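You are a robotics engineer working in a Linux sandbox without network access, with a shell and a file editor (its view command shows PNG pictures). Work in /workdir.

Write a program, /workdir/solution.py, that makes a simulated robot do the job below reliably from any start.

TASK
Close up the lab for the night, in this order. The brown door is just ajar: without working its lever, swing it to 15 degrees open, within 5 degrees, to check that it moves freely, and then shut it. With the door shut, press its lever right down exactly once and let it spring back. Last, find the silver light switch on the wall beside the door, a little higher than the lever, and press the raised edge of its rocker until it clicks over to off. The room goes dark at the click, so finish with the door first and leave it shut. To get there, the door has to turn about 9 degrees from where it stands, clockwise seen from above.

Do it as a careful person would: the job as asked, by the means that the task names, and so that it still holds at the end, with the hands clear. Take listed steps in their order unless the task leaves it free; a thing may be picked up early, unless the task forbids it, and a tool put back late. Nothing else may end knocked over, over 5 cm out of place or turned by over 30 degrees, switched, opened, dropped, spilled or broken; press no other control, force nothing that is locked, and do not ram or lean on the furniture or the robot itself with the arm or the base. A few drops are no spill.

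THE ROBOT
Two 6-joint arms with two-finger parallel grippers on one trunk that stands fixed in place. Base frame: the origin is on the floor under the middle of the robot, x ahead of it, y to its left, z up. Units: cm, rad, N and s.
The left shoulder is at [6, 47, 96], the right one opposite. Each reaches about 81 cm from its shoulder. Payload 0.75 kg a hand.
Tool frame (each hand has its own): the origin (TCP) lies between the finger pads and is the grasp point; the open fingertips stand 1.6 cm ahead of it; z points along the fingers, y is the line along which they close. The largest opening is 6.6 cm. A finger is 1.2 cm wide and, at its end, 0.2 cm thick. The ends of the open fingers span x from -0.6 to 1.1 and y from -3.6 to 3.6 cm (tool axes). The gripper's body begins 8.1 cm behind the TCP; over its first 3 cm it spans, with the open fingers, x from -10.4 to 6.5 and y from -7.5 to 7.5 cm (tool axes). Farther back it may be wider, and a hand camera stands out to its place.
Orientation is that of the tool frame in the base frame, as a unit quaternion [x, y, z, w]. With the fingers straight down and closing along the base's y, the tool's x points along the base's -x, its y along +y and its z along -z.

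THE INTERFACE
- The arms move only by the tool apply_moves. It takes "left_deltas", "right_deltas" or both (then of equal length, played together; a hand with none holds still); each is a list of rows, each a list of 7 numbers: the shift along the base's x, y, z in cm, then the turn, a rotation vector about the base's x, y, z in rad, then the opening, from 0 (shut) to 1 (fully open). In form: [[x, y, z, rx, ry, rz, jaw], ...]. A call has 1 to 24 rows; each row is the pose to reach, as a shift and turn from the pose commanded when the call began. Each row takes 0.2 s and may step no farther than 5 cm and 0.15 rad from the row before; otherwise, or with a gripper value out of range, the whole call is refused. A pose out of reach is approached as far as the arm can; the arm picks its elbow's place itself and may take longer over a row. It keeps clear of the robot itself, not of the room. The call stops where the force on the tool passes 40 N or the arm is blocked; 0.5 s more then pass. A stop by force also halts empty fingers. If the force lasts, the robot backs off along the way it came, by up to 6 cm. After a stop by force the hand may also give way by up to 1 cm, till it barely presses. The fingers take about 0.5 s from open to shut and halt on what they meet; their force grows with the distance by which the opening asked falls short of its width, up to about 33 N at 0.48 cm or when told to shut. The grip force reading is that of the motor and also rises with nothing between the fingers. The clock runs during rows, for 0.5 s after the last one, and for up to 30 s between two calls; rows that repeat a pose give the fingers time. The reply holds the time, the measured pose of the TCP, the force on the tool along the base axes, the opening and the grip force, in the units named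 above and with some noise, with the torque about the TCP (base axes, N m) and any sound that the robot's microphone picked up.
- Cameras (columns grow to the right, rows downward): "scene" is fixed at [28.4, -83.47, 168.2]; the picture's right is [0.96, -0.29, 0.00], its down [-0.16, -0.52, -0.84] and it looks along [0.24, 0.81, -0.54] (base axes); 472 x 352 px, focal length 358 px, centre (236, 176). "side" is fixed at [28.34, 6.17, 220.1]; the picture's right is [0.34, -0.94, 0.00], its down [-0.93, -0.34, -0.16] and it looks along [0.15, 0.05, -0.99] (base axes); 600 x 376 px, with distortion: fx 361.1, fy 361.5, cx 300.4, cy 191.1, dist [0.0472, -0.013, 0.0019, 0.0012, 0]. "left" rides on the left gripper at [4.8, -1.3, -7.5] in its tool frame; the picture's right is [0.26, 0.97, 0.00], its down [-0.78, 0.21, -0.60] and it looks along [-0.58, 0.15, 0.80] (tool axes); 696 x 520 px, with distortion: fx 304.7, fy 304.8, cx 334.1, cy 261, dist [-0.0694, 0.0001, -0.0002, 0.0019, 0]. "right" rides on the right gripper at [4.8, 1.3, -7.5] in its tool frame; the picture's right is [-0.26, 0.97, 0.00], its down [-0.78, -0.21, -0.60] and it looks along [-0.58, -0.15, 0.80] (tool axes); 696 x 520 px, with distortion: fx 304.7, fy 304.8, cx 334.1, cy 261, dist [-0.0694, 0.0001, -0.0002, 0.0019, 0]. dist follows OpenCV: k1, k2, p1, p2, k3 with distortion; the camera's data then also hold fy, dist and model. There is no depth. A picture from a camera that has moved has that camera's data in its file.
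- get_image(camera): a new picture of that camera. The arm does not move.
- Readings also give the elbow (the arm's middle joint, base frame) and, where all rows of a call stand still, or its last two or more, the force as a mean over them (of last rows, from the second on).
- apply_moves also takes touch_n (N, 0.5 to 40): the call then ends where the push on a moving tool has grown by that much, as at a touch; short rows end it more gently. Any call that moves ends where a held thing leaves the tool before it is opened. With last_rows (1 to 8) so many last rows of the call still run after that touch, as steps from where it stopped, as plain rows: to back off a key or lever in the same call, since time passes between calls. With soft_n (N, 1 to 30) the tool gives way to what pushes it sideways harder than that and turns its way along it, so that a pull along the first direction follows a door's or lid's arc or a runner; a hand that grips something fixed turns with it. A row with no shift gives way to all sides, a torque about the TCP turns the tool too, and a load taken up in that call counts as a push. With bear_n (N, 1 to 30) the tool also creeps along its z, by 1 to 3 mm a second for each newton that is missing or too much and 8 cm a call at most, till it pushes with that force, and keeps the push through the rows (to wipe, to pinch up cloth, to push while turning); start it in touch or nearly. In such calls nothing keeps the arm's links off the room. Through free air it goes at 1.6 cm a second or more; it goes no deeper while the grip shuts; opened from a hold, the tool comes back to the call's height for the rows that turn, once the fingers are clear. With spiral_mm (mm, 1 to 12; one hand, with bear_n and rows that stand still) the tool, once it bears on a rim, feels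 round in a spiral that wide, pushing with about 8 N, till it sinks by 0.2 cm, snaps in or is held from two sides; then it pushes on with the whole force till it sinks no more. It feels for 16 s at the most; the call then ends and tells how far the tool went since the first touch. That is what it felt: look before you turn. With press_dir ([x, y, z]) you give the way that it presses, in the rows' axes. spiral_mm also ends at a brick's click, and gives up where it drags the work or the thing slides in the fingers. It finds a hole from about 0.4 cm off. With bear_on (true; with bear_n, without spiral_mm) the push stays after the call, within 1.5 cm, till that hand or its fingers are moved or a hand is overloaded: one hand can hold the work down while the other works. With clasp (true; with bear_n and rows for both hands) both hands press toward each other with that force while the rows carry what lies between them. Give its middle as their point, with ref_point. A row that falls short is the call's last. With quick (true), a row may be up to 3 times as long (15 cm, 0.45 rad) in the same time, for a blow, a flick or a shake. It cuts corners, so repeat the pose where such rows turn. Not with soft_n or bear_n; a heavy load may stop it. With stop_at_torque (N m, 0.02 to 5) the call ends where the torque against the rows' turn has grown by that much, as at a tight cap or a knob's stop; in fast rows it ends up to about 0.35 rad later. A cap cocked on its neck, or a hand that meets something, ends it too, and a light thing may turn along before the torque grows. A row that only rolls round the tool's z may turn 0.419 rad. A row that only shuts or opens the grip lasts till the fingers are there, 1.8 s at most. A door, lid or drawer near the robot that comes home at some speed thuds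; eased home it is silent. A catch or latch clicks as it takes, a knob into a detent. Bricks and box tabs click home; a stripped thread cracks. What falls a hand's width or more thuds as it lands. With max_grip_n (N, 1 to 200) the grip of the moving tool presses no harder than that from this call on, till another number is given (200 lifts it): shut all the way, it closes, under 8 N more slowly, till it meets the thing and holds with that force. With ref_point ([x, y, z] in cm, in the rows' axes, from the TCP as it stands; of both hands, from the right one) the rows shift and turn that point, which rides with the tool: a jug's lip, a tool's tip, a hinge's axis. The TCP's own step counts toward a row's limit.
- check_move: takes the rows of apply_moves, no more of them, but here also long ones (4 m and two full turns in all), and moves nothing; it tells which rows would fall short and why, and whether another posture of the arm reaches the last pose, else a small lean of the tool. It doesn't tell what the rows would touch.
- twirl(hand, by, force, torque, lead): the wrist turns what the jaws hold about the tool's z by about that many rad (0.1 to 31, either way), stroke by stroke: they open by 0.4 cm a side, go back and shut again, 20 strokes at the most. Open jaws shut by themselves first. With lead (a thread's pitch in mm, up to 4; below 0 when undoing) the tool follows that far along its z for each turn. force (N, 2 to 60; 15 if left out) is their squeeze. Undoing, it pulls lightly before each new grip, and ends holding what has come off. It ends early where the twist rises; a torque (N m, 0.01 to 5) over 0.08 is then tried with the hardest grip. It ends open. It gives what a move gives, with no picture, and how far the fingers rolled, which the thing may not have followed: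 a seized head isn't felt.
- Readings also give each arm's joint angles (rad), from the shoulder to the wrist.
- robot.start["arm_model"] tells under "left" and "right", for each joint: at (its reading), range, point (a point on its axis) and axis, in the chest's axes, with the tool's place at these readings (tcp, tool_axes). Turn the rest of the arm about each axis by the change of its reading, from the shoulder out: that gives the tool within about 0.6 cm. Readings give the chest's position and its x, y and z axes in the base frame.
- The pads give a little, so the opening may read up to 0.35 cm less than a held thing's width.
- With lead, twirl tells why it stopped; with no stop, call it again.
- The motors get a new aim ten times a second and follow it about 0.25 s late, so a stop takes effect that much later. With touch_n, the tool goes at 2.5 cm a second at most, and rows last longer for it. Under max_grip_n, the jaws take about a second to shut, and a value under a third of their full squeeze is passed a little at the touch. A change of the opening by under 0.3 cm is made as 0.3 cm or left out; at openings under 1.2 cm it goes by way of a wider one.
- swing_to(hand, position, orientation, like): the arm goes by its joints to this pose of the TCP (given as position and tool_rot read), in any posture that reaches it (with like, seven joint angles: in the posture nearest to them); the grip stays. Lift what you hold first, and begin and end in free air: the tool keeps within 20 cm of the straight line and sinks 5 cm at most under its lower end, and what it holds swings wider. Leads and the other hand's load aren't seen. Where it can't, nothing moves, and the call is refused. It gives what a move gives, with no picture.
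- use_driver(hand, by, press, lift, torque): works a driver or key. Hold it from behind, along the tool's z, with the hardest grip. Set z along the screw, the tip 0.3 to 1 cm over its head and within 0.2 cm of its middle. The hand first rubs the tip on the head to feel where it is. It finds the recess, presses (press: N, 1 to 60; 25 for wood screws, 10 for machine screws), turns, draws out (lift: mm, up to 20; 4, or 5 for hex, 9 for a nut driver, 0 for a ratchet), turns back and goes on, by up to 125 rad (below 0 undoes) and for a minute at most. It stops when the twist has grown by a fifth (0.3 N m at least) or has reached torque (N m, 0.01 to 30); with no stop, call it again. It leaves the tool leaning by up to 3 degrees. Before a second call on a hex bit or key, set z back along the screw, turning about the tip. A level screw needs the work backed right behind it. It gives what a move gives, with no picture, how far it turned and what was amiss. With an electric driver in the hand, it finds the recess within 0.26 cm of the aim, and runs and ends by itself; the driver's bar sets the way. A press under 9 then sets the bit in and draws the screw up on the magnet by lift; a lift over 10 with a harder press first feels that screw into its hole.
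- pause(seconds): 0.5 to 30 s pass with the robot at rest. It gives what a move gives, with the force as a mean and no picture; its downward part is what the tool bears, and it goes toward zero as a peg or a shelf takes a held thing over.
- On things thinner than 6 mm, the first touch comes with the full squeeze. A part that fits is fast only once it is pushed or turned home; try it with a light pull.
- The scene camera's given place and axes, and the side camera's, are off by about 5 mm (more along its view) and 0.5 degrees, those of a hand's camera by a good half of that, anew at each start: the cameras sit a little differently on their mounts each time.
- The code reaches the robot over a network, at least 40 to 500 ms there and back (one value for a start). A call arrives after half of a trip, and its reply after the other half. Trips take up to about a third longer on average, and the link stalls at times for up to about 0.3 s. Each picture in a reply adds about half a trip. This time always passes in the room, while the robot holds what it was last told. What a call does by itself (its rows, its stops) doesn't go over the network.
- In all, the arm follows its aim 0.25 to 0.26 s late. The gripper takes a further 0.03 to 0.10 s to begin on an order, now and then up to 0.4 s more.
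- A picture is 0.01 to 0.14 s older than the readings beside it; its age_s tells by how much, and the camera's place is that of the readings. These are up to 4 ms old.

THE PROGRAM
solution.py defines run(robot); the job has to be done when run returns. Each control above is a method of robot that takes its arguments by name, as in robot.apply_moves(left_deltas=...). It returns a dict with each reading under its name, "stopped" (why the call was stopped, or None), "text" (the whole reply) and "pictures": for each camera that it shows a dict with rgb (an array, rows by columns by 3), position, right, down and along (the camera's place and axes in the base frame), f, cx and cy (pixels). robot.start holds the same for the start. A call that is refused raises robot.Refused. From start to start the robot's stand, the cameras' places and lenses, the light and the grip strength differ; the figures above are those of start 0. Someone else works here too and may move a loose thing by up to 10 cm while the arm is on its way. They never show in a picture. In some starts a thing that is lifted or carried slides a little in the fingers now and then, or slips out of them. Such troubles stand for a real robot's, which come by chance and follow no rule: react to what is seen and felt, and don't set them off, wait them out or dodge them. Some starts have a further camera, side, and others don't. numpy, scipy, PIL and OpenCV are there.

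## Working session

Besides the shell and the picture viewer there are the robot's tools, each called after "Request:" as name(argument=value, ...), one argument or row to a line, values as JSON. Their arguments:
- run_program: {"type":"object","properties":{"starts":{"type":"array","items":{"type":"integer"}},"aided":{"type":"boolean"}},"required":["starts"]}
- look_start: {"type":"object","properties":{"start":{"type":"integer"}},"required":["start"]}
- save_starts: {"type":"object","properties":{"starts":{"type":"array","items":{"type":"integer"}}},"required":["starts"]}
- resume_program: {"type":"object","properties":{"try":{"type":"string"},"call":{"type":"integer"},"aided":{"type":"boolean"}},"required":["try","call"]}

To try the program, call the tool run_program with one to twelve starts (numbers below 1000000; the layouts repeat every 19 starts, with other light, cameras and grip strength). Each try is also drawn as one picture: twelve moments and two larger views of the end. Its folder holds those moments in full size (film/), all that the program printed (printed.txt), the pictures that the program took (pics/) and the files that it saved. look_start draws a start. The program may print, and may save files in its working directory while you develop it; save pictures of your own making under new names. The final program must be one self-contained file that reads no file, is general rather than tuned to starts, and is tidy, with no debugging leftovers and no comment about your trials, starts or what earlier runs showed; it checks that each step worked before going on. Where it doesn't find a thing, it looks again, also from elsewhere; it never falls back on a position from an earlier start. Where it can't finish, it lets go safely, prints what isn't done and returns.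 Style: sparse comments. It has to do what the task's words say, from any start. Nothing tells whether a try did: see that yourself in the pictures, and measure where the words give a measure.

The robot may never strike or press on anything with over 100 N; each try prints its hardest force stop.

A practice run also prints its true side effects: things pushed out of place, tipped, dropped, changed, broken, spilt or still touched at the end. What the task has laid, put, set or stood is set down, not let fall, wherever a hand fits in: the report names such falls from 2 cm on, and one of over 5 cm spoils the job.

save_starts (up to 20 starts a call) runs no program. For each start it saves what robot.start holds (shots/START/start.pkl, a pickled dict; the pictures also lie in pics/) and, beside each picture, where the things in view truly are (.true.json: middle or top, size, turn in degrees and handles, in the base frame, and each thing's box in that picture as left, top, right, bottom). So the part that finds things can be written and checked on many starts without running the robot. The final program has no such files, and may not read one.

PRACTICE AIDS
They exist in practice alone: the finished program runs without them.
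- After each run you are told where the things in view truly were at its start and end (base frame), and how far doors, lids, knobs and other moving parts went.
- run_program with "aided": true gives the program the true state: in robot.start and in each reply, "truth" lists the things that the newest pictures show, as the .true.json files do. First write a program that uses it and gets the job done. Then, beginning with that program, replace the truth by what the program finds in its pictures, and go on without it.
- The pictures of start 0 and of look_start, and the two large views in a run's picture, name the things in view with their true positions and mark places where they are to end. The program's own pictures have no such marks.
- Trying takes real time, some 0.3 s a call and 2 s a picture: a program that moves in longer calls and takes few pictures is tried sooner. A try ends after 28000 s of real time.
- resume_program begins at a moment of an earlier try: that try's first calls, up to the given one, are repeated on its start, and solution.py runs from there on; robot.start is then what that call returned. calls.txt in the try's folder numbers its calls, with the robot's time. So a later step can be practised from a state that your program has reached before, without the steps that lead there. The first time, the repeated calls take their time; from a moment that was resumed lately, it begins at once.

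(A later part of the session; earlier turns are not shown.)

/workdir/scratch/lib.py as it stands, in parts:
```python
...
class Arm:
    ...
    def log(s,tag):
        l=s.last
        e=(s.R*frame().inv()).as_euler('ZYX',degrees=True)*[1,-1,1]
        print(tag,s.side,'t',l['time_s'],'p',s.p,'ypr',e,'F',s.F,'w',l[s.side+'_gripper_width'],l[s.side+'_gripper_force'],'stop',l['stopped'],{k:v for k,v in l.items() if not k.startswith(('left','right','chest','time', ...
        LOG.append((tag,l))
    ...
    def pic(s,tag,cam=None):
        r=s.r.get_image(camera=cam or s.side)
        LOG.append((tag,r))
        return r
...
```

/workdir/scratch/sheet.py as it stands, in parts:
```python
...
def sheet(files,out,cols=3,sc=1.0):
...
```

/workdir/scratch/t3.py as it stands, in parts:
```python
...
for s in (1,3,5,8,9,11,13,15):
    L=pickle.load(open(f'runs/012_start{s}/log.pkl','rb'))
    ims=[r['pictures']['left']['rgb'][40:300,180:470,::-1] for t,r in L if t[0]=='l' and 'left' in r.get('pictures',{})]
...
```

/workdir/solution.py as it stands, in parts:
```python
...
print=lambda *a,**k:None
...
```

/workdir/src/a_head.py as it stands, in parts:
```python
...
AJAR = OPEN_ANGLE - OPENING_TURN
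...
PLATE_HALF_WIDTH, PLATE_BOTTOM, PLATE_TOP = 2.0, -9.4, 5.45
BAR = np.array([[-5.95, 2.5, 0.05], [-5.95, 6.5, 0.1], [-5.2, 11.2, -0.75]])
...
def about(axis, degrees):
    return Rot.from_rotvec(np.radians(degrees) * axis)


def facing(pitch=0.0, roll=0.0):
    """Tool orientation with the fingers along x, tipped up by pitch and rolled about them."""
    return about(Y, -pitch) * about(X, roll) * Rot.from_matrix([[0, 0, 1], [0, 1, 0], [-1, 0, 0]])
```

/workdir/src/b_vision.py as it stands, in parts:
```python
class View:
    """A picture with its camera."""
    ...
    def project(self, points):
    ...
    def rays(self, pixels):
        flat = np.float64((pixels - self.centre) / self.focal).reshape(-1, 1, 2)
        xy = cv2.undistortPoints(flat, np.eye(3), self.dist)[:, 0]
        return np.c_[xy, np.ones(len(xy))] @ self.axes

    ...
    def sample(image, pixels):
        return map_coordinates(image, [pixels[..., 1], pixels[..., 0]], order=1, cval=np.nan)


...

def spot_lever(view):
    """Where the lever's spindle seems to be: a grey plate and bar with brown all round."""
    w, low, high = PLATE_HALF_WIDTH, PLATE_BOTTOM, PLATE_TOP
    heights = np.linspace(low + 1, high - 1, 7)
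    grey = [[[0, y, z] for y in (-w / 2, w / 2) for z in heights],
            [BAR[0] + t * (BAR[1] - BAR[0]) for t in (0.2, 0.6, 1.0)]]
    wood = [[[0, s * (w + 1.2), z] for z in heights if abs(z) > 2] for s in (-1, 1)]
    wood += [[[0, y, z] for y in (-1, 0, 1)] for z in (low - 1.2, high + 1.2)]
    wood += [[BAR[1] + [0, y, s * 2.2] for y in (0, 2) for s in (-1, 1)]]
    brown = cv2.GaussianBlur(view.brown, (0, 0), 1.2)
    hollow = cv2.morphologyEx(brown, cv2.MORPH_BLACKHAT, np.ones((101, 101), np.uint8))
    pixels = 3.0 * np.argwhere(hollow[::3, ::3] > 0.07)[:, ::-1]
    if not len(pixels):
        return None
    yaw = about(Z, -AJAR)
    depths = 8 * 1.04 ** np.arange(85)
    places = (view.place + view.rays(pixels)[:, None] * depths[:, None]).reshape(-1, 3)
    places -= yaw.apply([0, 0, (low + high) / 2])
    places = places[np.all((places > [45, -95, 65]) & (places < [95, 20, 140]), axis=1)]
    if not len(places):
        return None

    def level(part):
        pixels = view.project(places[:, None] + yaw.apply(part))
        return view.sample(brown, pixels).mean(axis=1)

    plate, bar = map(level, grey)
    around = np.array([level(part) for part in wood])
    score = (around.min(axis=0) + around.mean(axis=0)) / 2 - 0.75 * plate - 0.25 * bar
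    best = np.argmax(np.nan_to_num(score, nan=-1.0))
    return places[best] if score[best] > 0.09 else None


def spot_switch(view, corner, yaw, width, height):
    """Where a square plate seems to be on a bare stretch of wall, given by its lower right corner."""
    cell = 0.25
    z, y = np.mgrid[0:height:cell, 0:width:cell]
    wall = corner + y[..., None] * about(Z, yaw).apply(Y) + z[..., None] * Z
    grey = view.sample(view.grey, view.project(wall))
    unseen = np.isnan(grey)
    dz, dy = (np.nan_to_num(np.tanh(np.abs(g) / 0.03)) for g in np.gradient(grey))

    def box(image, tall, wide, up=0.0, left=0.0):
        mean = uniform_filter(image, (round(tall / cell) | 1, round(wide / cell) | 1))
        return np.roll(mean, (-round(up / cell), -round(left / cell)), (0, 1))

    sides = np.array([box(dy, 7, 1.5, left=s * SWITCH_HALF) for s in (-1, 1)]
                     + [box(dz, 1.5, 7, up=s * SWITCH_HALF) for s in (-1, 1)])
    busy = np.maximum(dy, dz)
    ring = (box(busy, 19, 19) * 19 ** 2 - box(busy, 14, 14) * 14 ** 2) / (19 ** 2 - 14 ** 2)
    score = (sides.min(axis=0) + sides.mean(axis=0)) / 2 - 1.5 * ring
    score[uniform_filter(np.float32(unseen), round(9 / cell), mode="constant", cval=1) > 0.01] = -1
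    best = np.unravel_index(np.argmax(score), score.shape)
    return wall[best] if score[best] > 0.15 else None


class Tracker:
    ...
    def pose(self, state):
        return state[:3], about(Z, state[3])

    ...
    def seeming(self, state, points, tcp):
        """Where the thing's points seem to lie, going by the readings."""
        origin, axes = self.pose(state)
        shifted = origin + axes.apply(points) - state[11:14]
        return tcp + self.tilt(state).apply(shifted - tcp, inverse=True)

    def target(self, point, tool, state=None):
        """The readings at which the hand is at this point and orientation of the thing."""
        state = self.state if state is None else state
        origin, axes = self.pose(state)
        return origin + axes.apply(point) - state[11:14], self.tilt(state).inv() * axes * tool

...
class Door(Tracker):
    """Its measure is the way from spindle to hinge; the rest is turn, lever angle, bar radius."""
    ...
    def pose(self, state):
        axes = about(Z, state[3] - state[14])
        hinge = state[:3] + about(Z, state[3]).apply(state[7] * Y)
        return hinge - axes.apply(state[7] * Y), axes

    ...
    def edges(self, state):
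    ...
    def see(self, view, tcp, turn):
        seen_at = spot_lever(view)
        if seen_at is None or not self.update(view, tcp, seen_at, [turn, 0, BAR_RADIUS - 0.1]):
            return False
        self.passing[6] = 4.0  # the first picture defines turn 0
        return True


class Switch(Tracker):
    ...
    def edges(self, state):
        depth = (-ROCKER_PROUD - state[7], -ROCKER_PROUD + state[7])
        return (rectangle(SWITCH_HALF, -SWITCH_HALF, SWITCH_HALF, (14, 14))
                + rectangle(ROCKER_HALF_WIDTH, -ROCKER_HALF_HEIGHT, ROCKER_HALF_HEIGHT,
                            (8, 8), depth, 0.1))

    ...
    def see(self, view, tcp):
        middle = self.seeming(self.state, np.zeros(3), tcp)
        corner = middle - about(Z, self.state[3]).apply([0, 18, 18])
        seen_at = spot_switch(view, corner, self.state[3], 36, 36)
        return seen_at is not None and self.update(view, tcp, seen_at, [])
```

```bash
cd /workdir && cat scratch/lib.py && cat scratch/t4.py && cat solution.py | tail -80 && cat scratch/sheet.py scratch/crop.py
```

```text
import pickle
import numpy as np
from scipy.spatial.transform import Rotation as Rot
np.set_printoptions(precision=2, suppress=True, linewidth=160)
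LOG=[]
def frame(yaw=0,pitch=0,roll=0):
    base=Rot.from_matrix([[0,0,1],[0,1,0],[-1,0,0]])
    return Rot.from_euler('ZYX',[yaw,-pitch,roll],degrees=True)*base
class Arm:
    def __init__(s,robot,side):
        s.r=robot;s.side=side;s.last=robot.start;s.jaw=s.last[side+'_gripper_width']/6.6
        s.jaw=float(np.clip(s.jaw,0,1))
    @property
    def p(s): return np.array(s.last[s.side+'_position'],float)
    @property
    def R(s): return Rot.from_quat(s.last[s.side+'_tool_rot'])
    @property
    def F(s): return np.array(s.last[s.side+'_ft_force'],float)
    def rows(s,rows,tag='',**kw):
        s.last=s.r.apply_moves(**{s.side+'_deltas':[[float(v) for v in r] for r in rows]},**kw)
        s.jaw=rows[-1][6]
        s.log(tag)
        return s.last
    def log(s,tag):
        l=s.last
        e=(s.R*frame().inv()).as_euler('ZYX',degrees=True)*[1,-1,1]
        print(tag,s.side,'t',l['time_s'],'p',s.p,'ypr',e,'F',s.F,'w',l[s.side+'_gripper_width'],l[s.side+'_gripper_force'],'stop',l['stopped'],{k:v for k,v in l.items() if not k.startswith(('left','right','chest','time','stopped','text','truth','pictures','arm_model'))},[(t['name'][-6:],t.get('now')) for t in l.get('truth',[]) if isinstance(t,dict)])
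        LOG.append((tag,l))
    def move(s,d,turn=(0,0,0),jaw=None,step=3.,tag='',hold=0,**kw):
        jaw=s.jaw if jaw is None else jaw
        d=np.array(d,float);turn=np.array(turn,float)
        n=int(min(24-hold,max(1,np.ceil(np.linalg.norm(d)/step),np.ceil(np.linalg.norm(turn)/0.12))))
        rows=[[*(d*k/n),*(turn*k/n),jaw] for k in range(1,n+1)]
        return s.rows(rows+rows[-1:]*hold,tag,**kw)
    def goto(s,p,R=None,jaw=None,**kw):
        turn=np.zeros(3) if R is None else (R*s.R.inv()).as_rotvec()
        return s.move(np.array(p)-s.p,turn,jaw,**kw)
    def pic(s,tag,cam=None):
        r=s.r.get_image(camera=cam or s.side)
        LOG.append((tag,r))
        return r
def dump(): pickle.dump(LOG,open('log.pkl','wb'))
from scipy.optimize import least_squares
def fk(m,q):
    R=np.eye(3);t=np.zeros(3)
    for a,p,q0,qi in zip(m['axis'],m['point'],m['at'],q):
        a=np.array(a);p=np.array(p)
        Q=Rot.from_rotvec(a*(qi-q0)).as_matrix()
        t=t+R@(p-Q@p);R=R@Q
    return R@np.array(m['tcp'])+t, R@np.array(m['tool_axes']).T
def ik(start,side,p,R,q0):
    m=start['arm_model'][side];c=np.array(start['chest position'])
    idx=[0,1,3,4,5,6];rg=np.array(m['range'])[idx]
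    def full(x):
        q=np.zeros(7);q[idx]=x;return q
    def f(x):
        a,b=fk(m,full(x))
        return np.r_[a+c-p,20*(Rot.from_matrix(b)*R.inv()).as_rotvec()]
    s=least_squares(f,np.array(q0)[idx],bounds=(rg[:,0],rg[:,1]))
    return full(s.x),np.linalg.norm(s.fun)
def swing(A,p,R,tag='',q0=(0,0,0,2,0,-0.6,0)):
    q,e=ik(A.r.start,A.side,np.array(p,float),R,q0)
    A.last=A.r.swing_to(hand=A.side,position=[float(v) for v in p],orientation=[float(v) for v in R.as_quat()],like=[float(v) for v in q])
    A.log(tag);print('   q',q,e,A.last[A.side+'_joint angles'])
import pickle,time,json,sys
exec(open('src/a_head.py').read());exec(open('src/b_vision.py').read())
np.set_printoptions(precision=2,suppress=True,linewidth=200)
for s in range(19):
    d=pickle.load(open(f'shots/{s}/start.pkl','rb'))
    T={t['name']:t for t in json.load(open(f'shots/{s}/pics/000_scene.true.json'))['things']}
    P=np.array(T['door lever']['pivot']);S=np.array(T['light switch rocker']['pivot'])
    o=[];t=time.time()
    for c in('right','scene','side','left'):
        r=spot_lever(View(d['pictures'][c]));o.append(None if r is None else (r-P).round(1).tolist())
    for c in('scene','side'):
        r=spot_switch(View(d['pictures'][c]),np.array([74.5,P[1]-50,P[2]-5]),0,190,60);o.append(None if r is None else (r-S).round(1).tolist())
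    print(s,*o,round(time.time()-t,1))
from scipy.spatial.transform import Rotation as Rot
np.set_printoptions(precision=2, suppress=True, linewidth=160)
LOG=[]
def frame(yaw=0,pitch=0,roll=0):
    base=Rot.from_matrix([[0,0,1],[0,1,0],[-1,0,0]])
    return Rot.from_euler('ZYX',[yaw,-pitch,roll],degrees=True)*base
class Arm:
    def __init__(s,robot,side):
        s.r=robot;s.side=side;s.last=robot.start;s.jaw=s.last[side+'_gripper_width']/6.6
        s.jaw=float(np.clip(s.jaw,0,1))
    @property
    def p(s): return np.array(s.last[s.side+'_position'],float)
    @property
    def R(s): return Rot.from_quat(s.last[s.side+'_tool_rot'])
    @property
    def F(s): return np.array(s.last[s.side+'_ft_force'],float)
    def rows(s,rows,tag='',**kw):
        s.last=s.r.apply_moves(**{s.side+'_deltas':[[float(v) for v in r] for r in rows]},**kw)
        s.jaw=rows[-1][6]
        s.log(tag)
        return s.last
    def log(s,tag):
        l=s.last
        e=(s.R*frame().inv()).as_euler('ZYX',degrees=True)*[1,-1,1]
        print(tag,s.side,'t',l['time_s'],'p',s.p,'ypr',e,'F',s.F,'w',l[s.side+'_gripper_width'],l[s.side+'_gripper_force'],'stop',l['stopped'],{k:v for k,v in l.items() if not k.startswith(('left','right','chest','time','stopped','text','truth','pictures','arm_model'))},[(t['name'][-6:],t.get('now')) for t in l.get('truth',[]) if isinstance(t,dict)])
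        LOG.append((tag,l))
    def move(s,d,turn=(0,0,0),jaw=None,step=3.,tag='',hold=0,**kw):
        jaw=s.jaw if jaw is None else jaw
        d=np.array(d,float);turn=np.array(turn,float)
        n=int(min(24-hold,max(1,np.ceil(np.linalg.norm(d)/step),np.ceil(np.linalg.norm(turn)/0.12))))
        rows=[[*(d*k/n),*(turn*k/n),jaw] for k in range(1,n+1)]
        return s.rows(rows+rows[-1:]*hold,tag,**kw)
    def goto(s,p,R=None,jaw=None,**kw):
        turn=np.zeros(3) if R is None else (R*s.R.inv()).as_rotvec()
        return s.move(np.array(p)-s.p,turn,jaw,**kw)
    def pic(s,tag,cam=None):
        r=s.r.get_image(camera=cam or s.side)
        LOG.append((tag,r))
        return r
def dump(): pickle.dump(LOG,open('log.pkl','wb'))
from scipy.optimize import least_squares
def fk(m,q):
    R=np.eye(3);t=np.zeros(3)
    for a,p,q0,qi in zip(m['axis'],m['point'],m['at'],q):
        a=np.array(a);p=np.array(p)
        Q=Rot.from_rotvec(a*(qi-q0)).as_matrix()
        t=t+R@(p-Q@p);R=R@Q
    return R@np.array(m['tcp'])+t, R@np.array(m['tool_axes']).T
def ik(start,side,p,R,q0):
    m=start['arm_model'][side];c=np.array(start['chest position'])
    idx=[0,1,3,4,5,6];rg=np.array(m['range'])[idx]
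    def full(x):
        q=np.zeros(7);q[idx]=x;return q
    def f(x):
        a,b=fk(m,full(x))
        return np.r_[a+c-p,20*(Rot.from_matrix(b)*R.inv()).as_rotvec()]
    s=least_squares(f,np.array(q0)[idx],bounds=(rg[:,0],rg[:,1]))
    return full(s.x),np.linalg.norm(s.fun)
def swing(A,p,R,tag='',q0=(0,0,0,2,0,-0.6,0)):
    q,e=ik(A.r.start,A.side,np.array(p,float),R,q0)
    A.last=A.r.swing_to(hand=A.side,position=[float(v) for v in p],orientation=[float(v) for v in R.as_quat()],like=[float(v) for v in q])
    A.log(tag);print('   q',q,e,A.last[A.side+'_joint angles'])
print=lambda *a,**k:None
def run(robot):
    T={t['name']:t for t in robot.start['truth']}
    H=np.array(T['door']['pivot']);S=np.array(T['light switch rocker']['pivot'])
    LOG.append(('start',robot.start))
    R=Arm(robot,'right');L=Arm(robot,'left')
    def dp(a,v):
        return H+Rot.from_euler('z',-a,degrees=True).apply(np.array(v)+[0.42,-71.95,2])
    ro=frame(-6,0,-90)
    swing(R,dp(6,[-22,1,0]),ro,tag='r1');R.pic('r1')
    R.goto(dp(6,[-15,2,0]),ro,tag='r2');R.pic('r2')
    R.goto(dp(6,[-10,2,0]),ro,tag='r3');R.pic('r3')
    swing(L,[46,47,110],frame(0,0,0),tag='l0')
    L.goto([50,S[1],111],frame(0,10,0),tag='l1');L.pic('l1')
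    L.goto(S+[-14,0,-4],frame(0,10,0),tag='l2');L.pic('l2')
    L.goto(S+[-8,0,-2.5],frame(0,10,0),tag='l3');L.pic('l3')
    L.goto(S+[-4.5,0,-2],frame(0,10,0),tag='l4',jaw=0.05,hold=2);L.pic('l4')
    dump()
import sys,glob,cv2,numpy as np,os
def sheet(files,out,cols=3,sc=1.0):
    ims=[]
    for f in files:
        im=cv2.imread(f)
        im=cv2.resize(im,(int(696*sc),int(520*sc)),interpolation=cv2.INTER_AREA)
        cv2.putText(im,(f.split('/')[-3][:14]+' ' if f.count('/')>2 else '')+os.path.basename(f)[:-4],(5,16),0,0.5,(0,255,255),1)
        ims.append(im)
    while len(ims)%cols: ims.append(ims[0]*0)
    cv2.imwrite(out,np.vstack([np.hstack(ims[i:i+cols]) for i in range(0,len(ims),cols)]))
if __name__=='__main__':
    sheet(sys.argv[3:],'scratch/sheet.png',int(sys.argv[1]),float(sys.argv[2]))
import cv2,numpy as np,sys
def crop(f,x0,y0,w,h,z):
    im=cv2.imread(f) if isinstance(f,str) else f
    c=cv2.resize(im[y0:y0+h,x0:x0+w],None,fx=z,fy=z,interpolation=cv2.INTER_CUBIC)
    for x in range((x0//20+1)*20,x0+w,20):
        X=int((x-x0+.5)*z);cv2.line(c,(X,0),(X,8),(0,255,255));cv2.putText(c,str(x),(X-12,20),0,0.35,(0,255,255))
    for y in range((y0//20+1)*20,y0+h,20):
        Y=int((y-y0+.5)*z);cv2.line(c,(0,Y),(8,Y),(0,255,255));cv2.putText(c,str(y),(10,Y+4),0,0.35,(0,255,255))
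    return c
if __name__=='__main__':
    p='runs/003_start0/pics/'
    a=crop(p+'016_right.png',240,10,330,330,3);b=crop(p+'019_right.png',220,0,330,330,3)
    cv2.imwrite('scratch/c.png',np.hstack([a,b]))
    a=crop(p+'032_left.png',220,40,220,220,4);b=crop(p+'028_left.png',200,90,220,220,4)
    cv2.imwrite('scratch/c2.png',np.hstack([a,b]))
```

```bash
cd /workdir && python scratch/sheet.py 4 0.6 $(for s in 0 3 4 9 10 12 13 14 15 17 18 7; do echo shots/$s/pics/000_right.png; done) && ls runs/012_start1 runs/012_start1/pics
```

```text
runs/012_start1:
calls.txt
film
film.png
log.pkl
pics
printed.txt
solution.py

runs/012_start1/pics:
000_left.json
000_left.png
000_right.json
000_right.png
000_scene.json
000_scene.png
000_side.json
000_side.png
002_right.json
002_right.png
005_right.json
005_right.png
007_right.json
007_right.png
011_left.json
011_left.png
013_left.json
013_left.png
015_left.json
015_left.png
017_left.json
017_left.png
```

View /workdir/scratch/sheet.png

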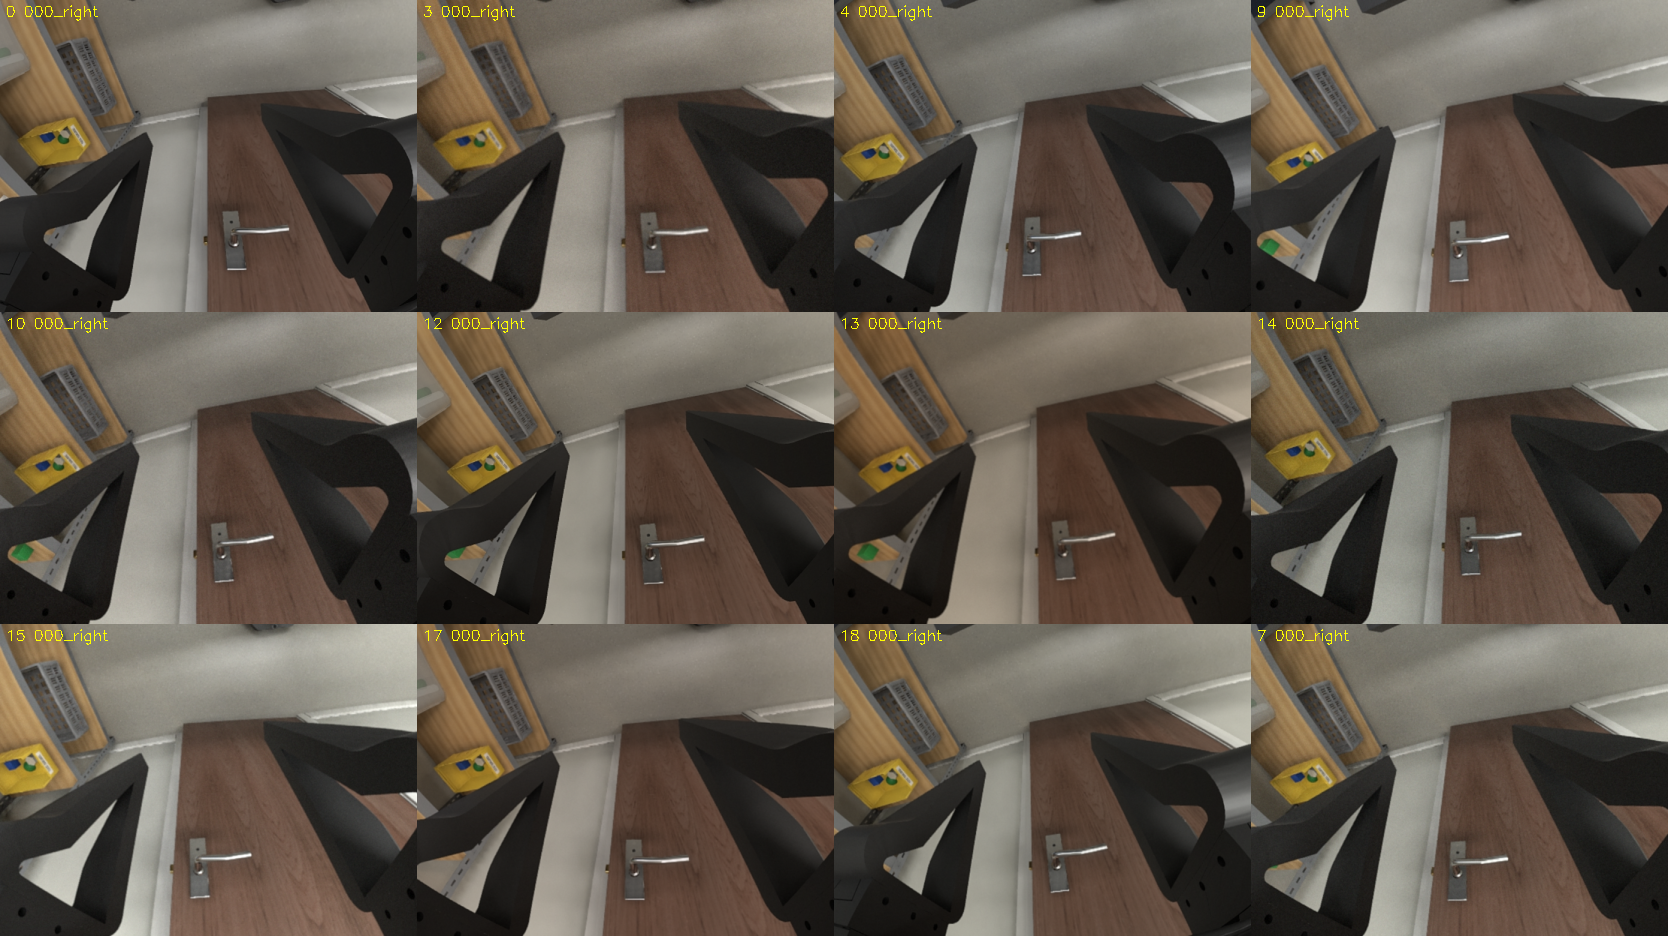

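```bash
cd /workdir && cat > scratch/t5.py <<'E'
import pickle,time,json,sys
exec(open('src/a_head.py').read());exec(open('src/b_vision.py').read())
ims=[]
for s in (9,13,14):
    d=pickle.load(open(f'shots/{s}/start.pkl','rb'))
    row=[]
    for c in('right','scene','side'):
        v=View(d['pictures'][c])
        b=v.brown-np.median(v.brown)
        im=cv2.applyColorMap(np.uint8(np.clip((b+0.15)/0.5*255,0,255)),cv2.COLORMAP_JET)
        row.append(cv2.resize(im,(560,400)))
    ims.append(np.hstack(row))
cv2.imwrite('scratch/sheet.png',np.vstack(ims))
E
python scratch/t5.py
```

```text
(no output)
```

View /workdir/scratch/sheet.png

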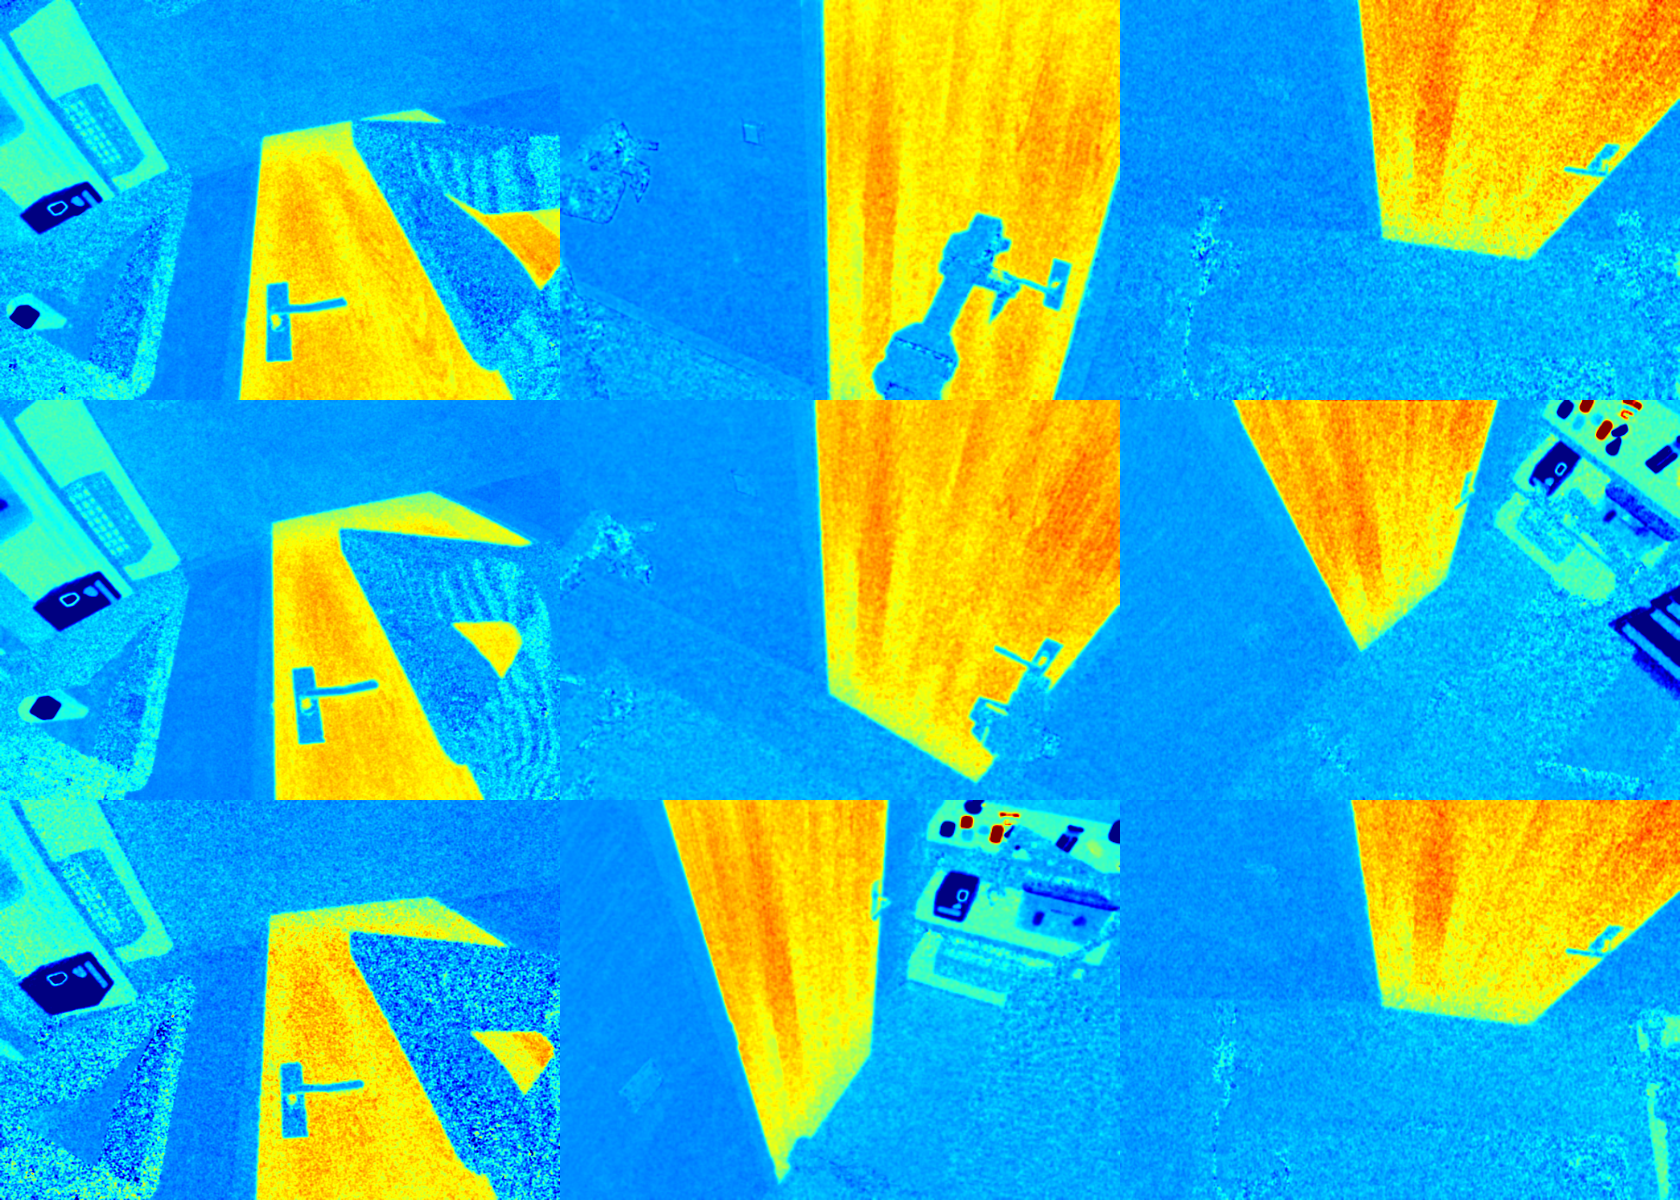

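```bash
cd /workdir && python - <<'E'
s=open('src/b_vision.py').read()
a=s.index('def spot_lever');b=s.index('def spot_switch')
new='''def spot_lever(view):
    """Where the lever's spindle seems to be: a grey plate and bar with brown all round."""
    w, low, high = PLATE_HALF_WIDTH, PLATE_BOTTOM, PLATE_TOP
    heights = np.linspace(low + 0.7, high - 0.7, 7)
    grey = [[[0, s * (w - 0.7), z] for s in (-1, 1) for z in heights],
            [BAR[0] + t * (BAR[1] - BAR[0]) for t in (0.2, 0.6, 1.0)]]
    wood = [[[0, s * (w + 0.9), z] for z in heights if abs(z) > 2] for s in (-1, 1)]
    wood += [[[0, y, z] for y in (-1, 0, 1)] for z in (low - 0.9, high + 0.9)]
    wood += [[BAR[1] + [0, y, s * 2.2] for y in (0, 2) for s in (-1, 1)]]
    brown = cv2.GaussianBlur(view.brown, (0, 0), 1.2)
    brown = np.clip((brown - np.percentile(brown, 92)) / 0.13 + 1.4, 0, 1)
    hollow = cv2.morphologyEx(brown, cv2.MORPH_BLACKHAT, np.ones((101, 101), np.uint8))
    pixels = 3.0 * np.argwhere(hollow[::3, ::3] > 0.4)[:, ::-1]
    if not len(pixels):
        return None
    yaw = about(Z, -AJAR)
    depths = 8 * 1.04 ** np.arange(85)
    places = (view.place + view.rays(pixels)[:, None] * depths[:, None]).reshape(-1, 3)
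    places -= yaw.apply([0, 0, (low + high) / 2])
    places = places[np.all((places > [45, -95, 65]) & (places < [95, 20, 140]), axis=1)]
    if not len(places):
        return None

    def level(part):
        pixels = view.project(places[:, None] + yaw.apply(part))
        return view.sample(brown, pixels).mean(axis=1)

    plate, bar = map(level, grey)
    around = np.array([level(part) for part in wood])
    score = np.nan_to_num((around.min(axis=0) + around.mean(axis=0)) / 2 - 0.8 * plate - 0.2 * bar)
    if score.max() < 0.5:
        return None
    return np.median(places[score > score.max() - 0.04], axis=0)


'''
open('src/b_vision.py','w').write(s[:a]+new+s[b:])
E
cat > scratch/t4.py <<'E'
import pickle,time,json,sys
exec(open('src/a_head.py').read());exec(open('src/b_vision.py').read())
np.set_printoptions(precision=2,suppress=True,linewidth=200)
for s in range(19):
    d=pickle.load(open(f'shots/{s}/start.pkl','rb'))
    T={t['name']:t for t in json.load(open(f'shots/{s}/pics/000_scene.true.json'))['things']}
    P=np.array(T['door lever']['pivot']);S=np.array(T['light switch rocker']['pivot'])
    o=[];t=time.time()
    for c in('right','scene','side','left'):
        r=spot_lever(View(d['pictures'][c]));o.append(None if r is None else (r-P).round(1).tolist())
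    print(s,*o,round(time.time()-t,1))
E
python scratch/t4.py
```

```text
0 [-3.7, -1.2, 0.6] None None None 0.7
1 [-1.7, -0.2, -0.4] [-4.7, -2.7, 7.4] None None 0.4
2 [-0.6, 1.0, 1.4] [-2.7, -0.2, 4.5] None None 0.6
3 [-1.4, -1.4, 0.3] None [-0.5, 0.4, 0.6] None 1.2
4 [-1.0, 0.4, 0.1] [-1.5, -0.1, 1.4] None None 1.2
5 [-5.4, 1.6, 0.9] [-16.9, -5.0, 14.2] None None 1.0
6 [-0.5, 0.5, 0.5] None None None 0.6
7 [-1.0, 2.5, 0.4] [-3.0, -2.1, 3.4] None None 1.3
8 [-1.6, 0.1, 0.9] [-0.7, -0.0, 1.6] None None 1.3
9 [-0.8, 2.3, 0.9] [-3.3, -0.8, 2.6] None None 0.7
10 [-2.0, 1.2, -0.7] [-10.0, -0.9, 6.1] None None 1.1
11 [-1.5, 1.7, -0.4] [-12.7, -4.7, 20.7] None None 0.5
12 [-0.9, 3.7, -0.5] [-8.1, 1.6, 12.3] None None 1.0
13 [-2.0, 2.6, -0.9] None None None 0.7
14 [-4.0, 0.6, -0.9] None None None 1.5
15 [-3.6, -4.6, 0.3] None None None 0.7
16 [-1.1, -1.7, 0.5] [-6.8, 1.4, 10.8] None None 0.5
17 [-2.0, -0.3, 0.5] None None None 0.6
18 [-0.4, 0.6, -1.6] [-3.1, -0.0, 4.3] None None 0.5
```

```bash
cd /workdir && cat > scratch/t6.py <<'E'
import pickle,time,json,sys,glob
exec(open('src/a_head.py').read());exec(open('src/b_vision.py').read())
np.set_printoptions(precision=2,suppress=True,linewidth=200)
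def draw(T,pic,tcp,ok=True):
    v=View(pic);im=cv2.cvtColor(np.uint8(pic['rgb']),cv2.COLOR_RGB2BGR).copy()
    rows=np.concatenate(T.edges(T.state))
    for p in v.project(T.seeming(T.state,rows[:,0],tcp)):
        if np.all(np.abs(p)<5000): cv2.circle(im,(int(p[0]*16),int(p[1]*16)),20,(0,255,0) if ok else (0,0,255),-1,cv2.LINE_AA,4)
    return im
if __name__=='__main__':
  ims=[]
  for s in (1,3,5,8,9,11,13,15):
    L=pickle.load(open(f'runs/012_start{s}/log.pkl','rb'))
    st=L[0][1];T={t['name']:t for t in st['truth']};P=np.array(T['door lever']['pivot'])
    D=Door(spot_lever(View(st['pictures']['right'])))
    for tag,r in L[1:]:
        if 'right_position' in r: tcp=np.array(r['right_position'])
        elif tag[0]=='r':
            t=time.time();pic=r['pictures']['right']
            ok=D.see(View(pic),tcp,0)
            x=D.state
            print(s,tag,ok,'o',D.pose(x)[0]-P,'yaw %.1f'%(x[3]-x[14]),'tilt',x[4:7],x[8:11],'sh',x[11:14],'R %.1f'%x[7],x[14:],'tgt',D.target([-5.9,2,0],facing())[0]-P,'%.1fs'%(time.time()-t))
            ims.append(draw(D,pic,tcp,ok))
  ims=[cv2.resize(i,None,fx=.75,fy=.75,interpolation=cv2.INTER_AREA) for i in ims[:9]]
  cv2.imwrite('scratch/sheet.png',np.vstack([np.hstack(ims[i:i+3]) for i in range(0,9,3)]))
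E
python scratch/t6.py
```

```text
1 r1 True o [-0.18  0.83 -0.36] yaw -4.0 tilt [ 0.28 -1.15 -2.32] [ 0.01 -0.03 -0.05] sh [-0. -0. -0.] R 63.6 [-0.    1.49  0.65] tgt [-5.92  3.23 -0.36] 1.2s
1 r2 True o [-0.04  1.27 -0.33] yaw -2.2 tilt [ 0.35 -1.1  -1.14] [0.04 0.06 0.29] sh [-0.08 -0.1  -0.03] R 61.5 [-0.01  1.55  0.64] tgt [-5.78  3.6  -0.3 ] 1.6s
1 r3 True o [ 0.05  1.41 -0.39] yaw -1.6 tilt [ 0.45 -0.7  -0.49] [0.21 0.56 0.54] sh [-0.1  -0.04  0.04] R 60.9 [-0.04  0.66  0.65] tgt [-5.7   3.61 -0.42] 2.1s
3 r1 True o [-1.24 -1.54  0.12] yaw -5.6 tilt [-3.16  0.02 -0.34] [-0.07  0.   -0.01] sh [-0.  0.  0.] R 63.2 [-0.    1.94  0.67] tgt [-6.91  1.03  0.12] 2.2s
3 r2 True o [-0.9  -1.02  0.03] yaw -4.7 tilt [-3.36  0.34  1.09] [-0.16  0.24  0.19] sh [-0.06 -0.08  0.05] R 64.3 [-0.16  1.54  0.64] tgt [-6.56  1.53 -0.02] 2.9s
3 r3 False o [-0.9  -1.02  0.03] yaw -4.7 tilt [-3.36  0.34  1.09] [-0.16  0.24  0.19] sh [-0.06 -0.08  0.05] R 64.3 [-0.16  1.54  0.64] tgt [-6.56  1.53 -0.02] 3.2s
5 r1 True o [-0.52 -1.99 -0.54] yaw -5.8 tilt [-1.78 -0.98  0.39] [-0.04 -0.02  0.01] sh [-0.01  0.01  0.  ] R 63.7 [-0.    1.13  0.64] tgt [-6.18  0.59 -0.54] 1.8s
5 r2 False o [-0.52 -1.99 -0.54] yaw -5.8 tilt [-1.78 -0.98  0.39] [-0.04 -0.02  0.01] sh [-0.01  0.01  0.  ] R 63.7 [-0.    1.13  0.64] tgt [-6.18  0.59 -0.54] 2.6s
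5 r3 False o [-0.52 -1.99 -0.54] yaw -5.8 tilt [-1.78 -0.98  0.39] [-0.04 -0.02  0.01] sh [-0.01  0.01  0.  ] R 63.7 [-0.    1.13  0.64] tgt [-6.18  0.59 -0.54] 3.2s
8 r1 True o [-0.77  1.46  0.58] yaw -3.6 tilt [ 2.43  0.7  -2.73] [ 0.05  0.02 -0.06] sh [-0. -0.  0.] R 64.4 [-0.    2.03  0.66] tgt [-6.53  3.83  0.58] 2.5s
8 r2 True o [-0.67  1.69  0.58] yaw -2.2 tilt [ 2.63  0.72 -2.01] [0.16 0.02 0.32] sh [-0.08 -0.08  0.  ] R 61.7 [-0.    2.1   0.64] tgt [-6.42  3.99  0.58] 3.1s
8 r3 True o [-0.56  1.74  0.46] yaw -1.5 tilt [ 2.68  1.27 -1.62] [0.16 0.8  0.52] sh [-0.09 -0.02  0.14] R 60.4 [-0.06  0.78  0.65] tgt [-6.31  3.91  0.31] 2.7s
9 r1 True o [-1.61 -0.58  0.4 ] yaw -4.7 tilt [ 3.02  1.02 -0.61] [ 0.07  0.02 -0.01] sh [0.   0.01 0.  ] R 65.2 [-0.    1.93  0.65] tgt [-7.33  1.89  0.4 ] 1.6s
9 r2 True o [-1.43 -0.37  0.41] yaw -3.8 tilt [3.19 1.06 0.05] [0.15 0.03 0.21] sh [-0.05 -0.05 -0.01] R 64.4 [-0.09  1.62  0.66] tgt [-7.13  2.07  0.42] 2.8s
9 r3 True o [-1.28 -0.26  0.41] yaw -3.2 tilt [3.27 1.17 0.62] [0.14 0.17 0.44] sh [-0.08 -0.03 -0.02] R 63.7 [-0.17  1.58  0.68] tgt [-6.98  2.1   0.44] 2.8s
11 r1 True o [-0.24 -0.32  0.06] yaw -4.7 tilt [ 1.84  0.55 -0.9 ] [ 0.04  0.01 -0.02] sh [-0.  0. -0.] R 63.2 [-0.    1.47  0.67] tgt [-5.95  2.15  0.06] 1.0s
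11 r2 True o [-0.08  0.15  0.01] yaw -3.2 tilt [1.99 0.81 0.34] [0.14 0.16 0.25] sh [-0.07 -0.09  0.01] R 62.2 [-0.02  0.99  0.65] tgt [-5.79  2.57 -0.  ] 1.9s
11 r3 True o [0.07 0.34 0.04] yaw -2.8 tilt [2.08 0.87 1.11] [0.16 0.13 0.51] sh [-0.1  -0.05 -0.05] R 62.6 [-0.09  0.8   0.65] tgt [-5.63  2.67  0.1 ] 3.4s
13 r1 True o [-0.54 -1.2  -0.38] yaw -5.3 tilt [ 3.6  -0.52  0.12] [ 0.08 -0.01  0.  ] sh [-0.    0.01 -0.  ] R 64.8 [-0.    0.85  0.67] tgt [-6.22  1.32 -0.38] 1.9s
13 r2 True o [-0.19 -0.8  -0.43] yaw -4.3 tilt [ 3.6  -0.3   1.22] [-0.01  0.1   0.18] sh [-0.05 -0.07  0.01] R 65.2 [-0.2   0.49  0.64] tgt [-5.87  1.7  -0.44] 2.8s
13 r3 False o [-0.19 -0.8  -0.43] yaw -4.3 tilt [ 3.6  -0.3   1.22] [-0.01  0.1   0.18] sh [-0.05 -0.07  0.01] R 65.2 [-0.2   0.49  0.64] tgt [-5.87  1.7  -0.44] 3.3s
15 r1 True o [-0.7   1.14 -0.36] yaw -4.0 tilt [-4.61  0.24 -3.37] [-0.1   0.01 -0.08] sh [-0.01 -0.01  0.  ] R 64.1 [-0.    1.55  0.68] tgt [-6.43  3.57 -0.36] 2.6s
15 r2 True o [-0.57  1.43 -0.35] yaw -2.0 tilt [-4.57  0.3  -2.54] [0.02 0.08 0.33] sh [-0.08 -0.1  -0.01] R 60.3 [-0.02  1.61  0.64] tgt [-6.31  3.74 -0.34] 2.8s
15 r3 True o [-0.46  1.54 -0.48] yaw -1.7 tilt [-4.53  0.86 -2.01] [0.15 0.79 0.4 ] sh [-0.07 -0.03  0.13] R 60.4 [-0.09  0.09  0.63] tgt [-6.23  3.75 -0.61] 2.8s
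```

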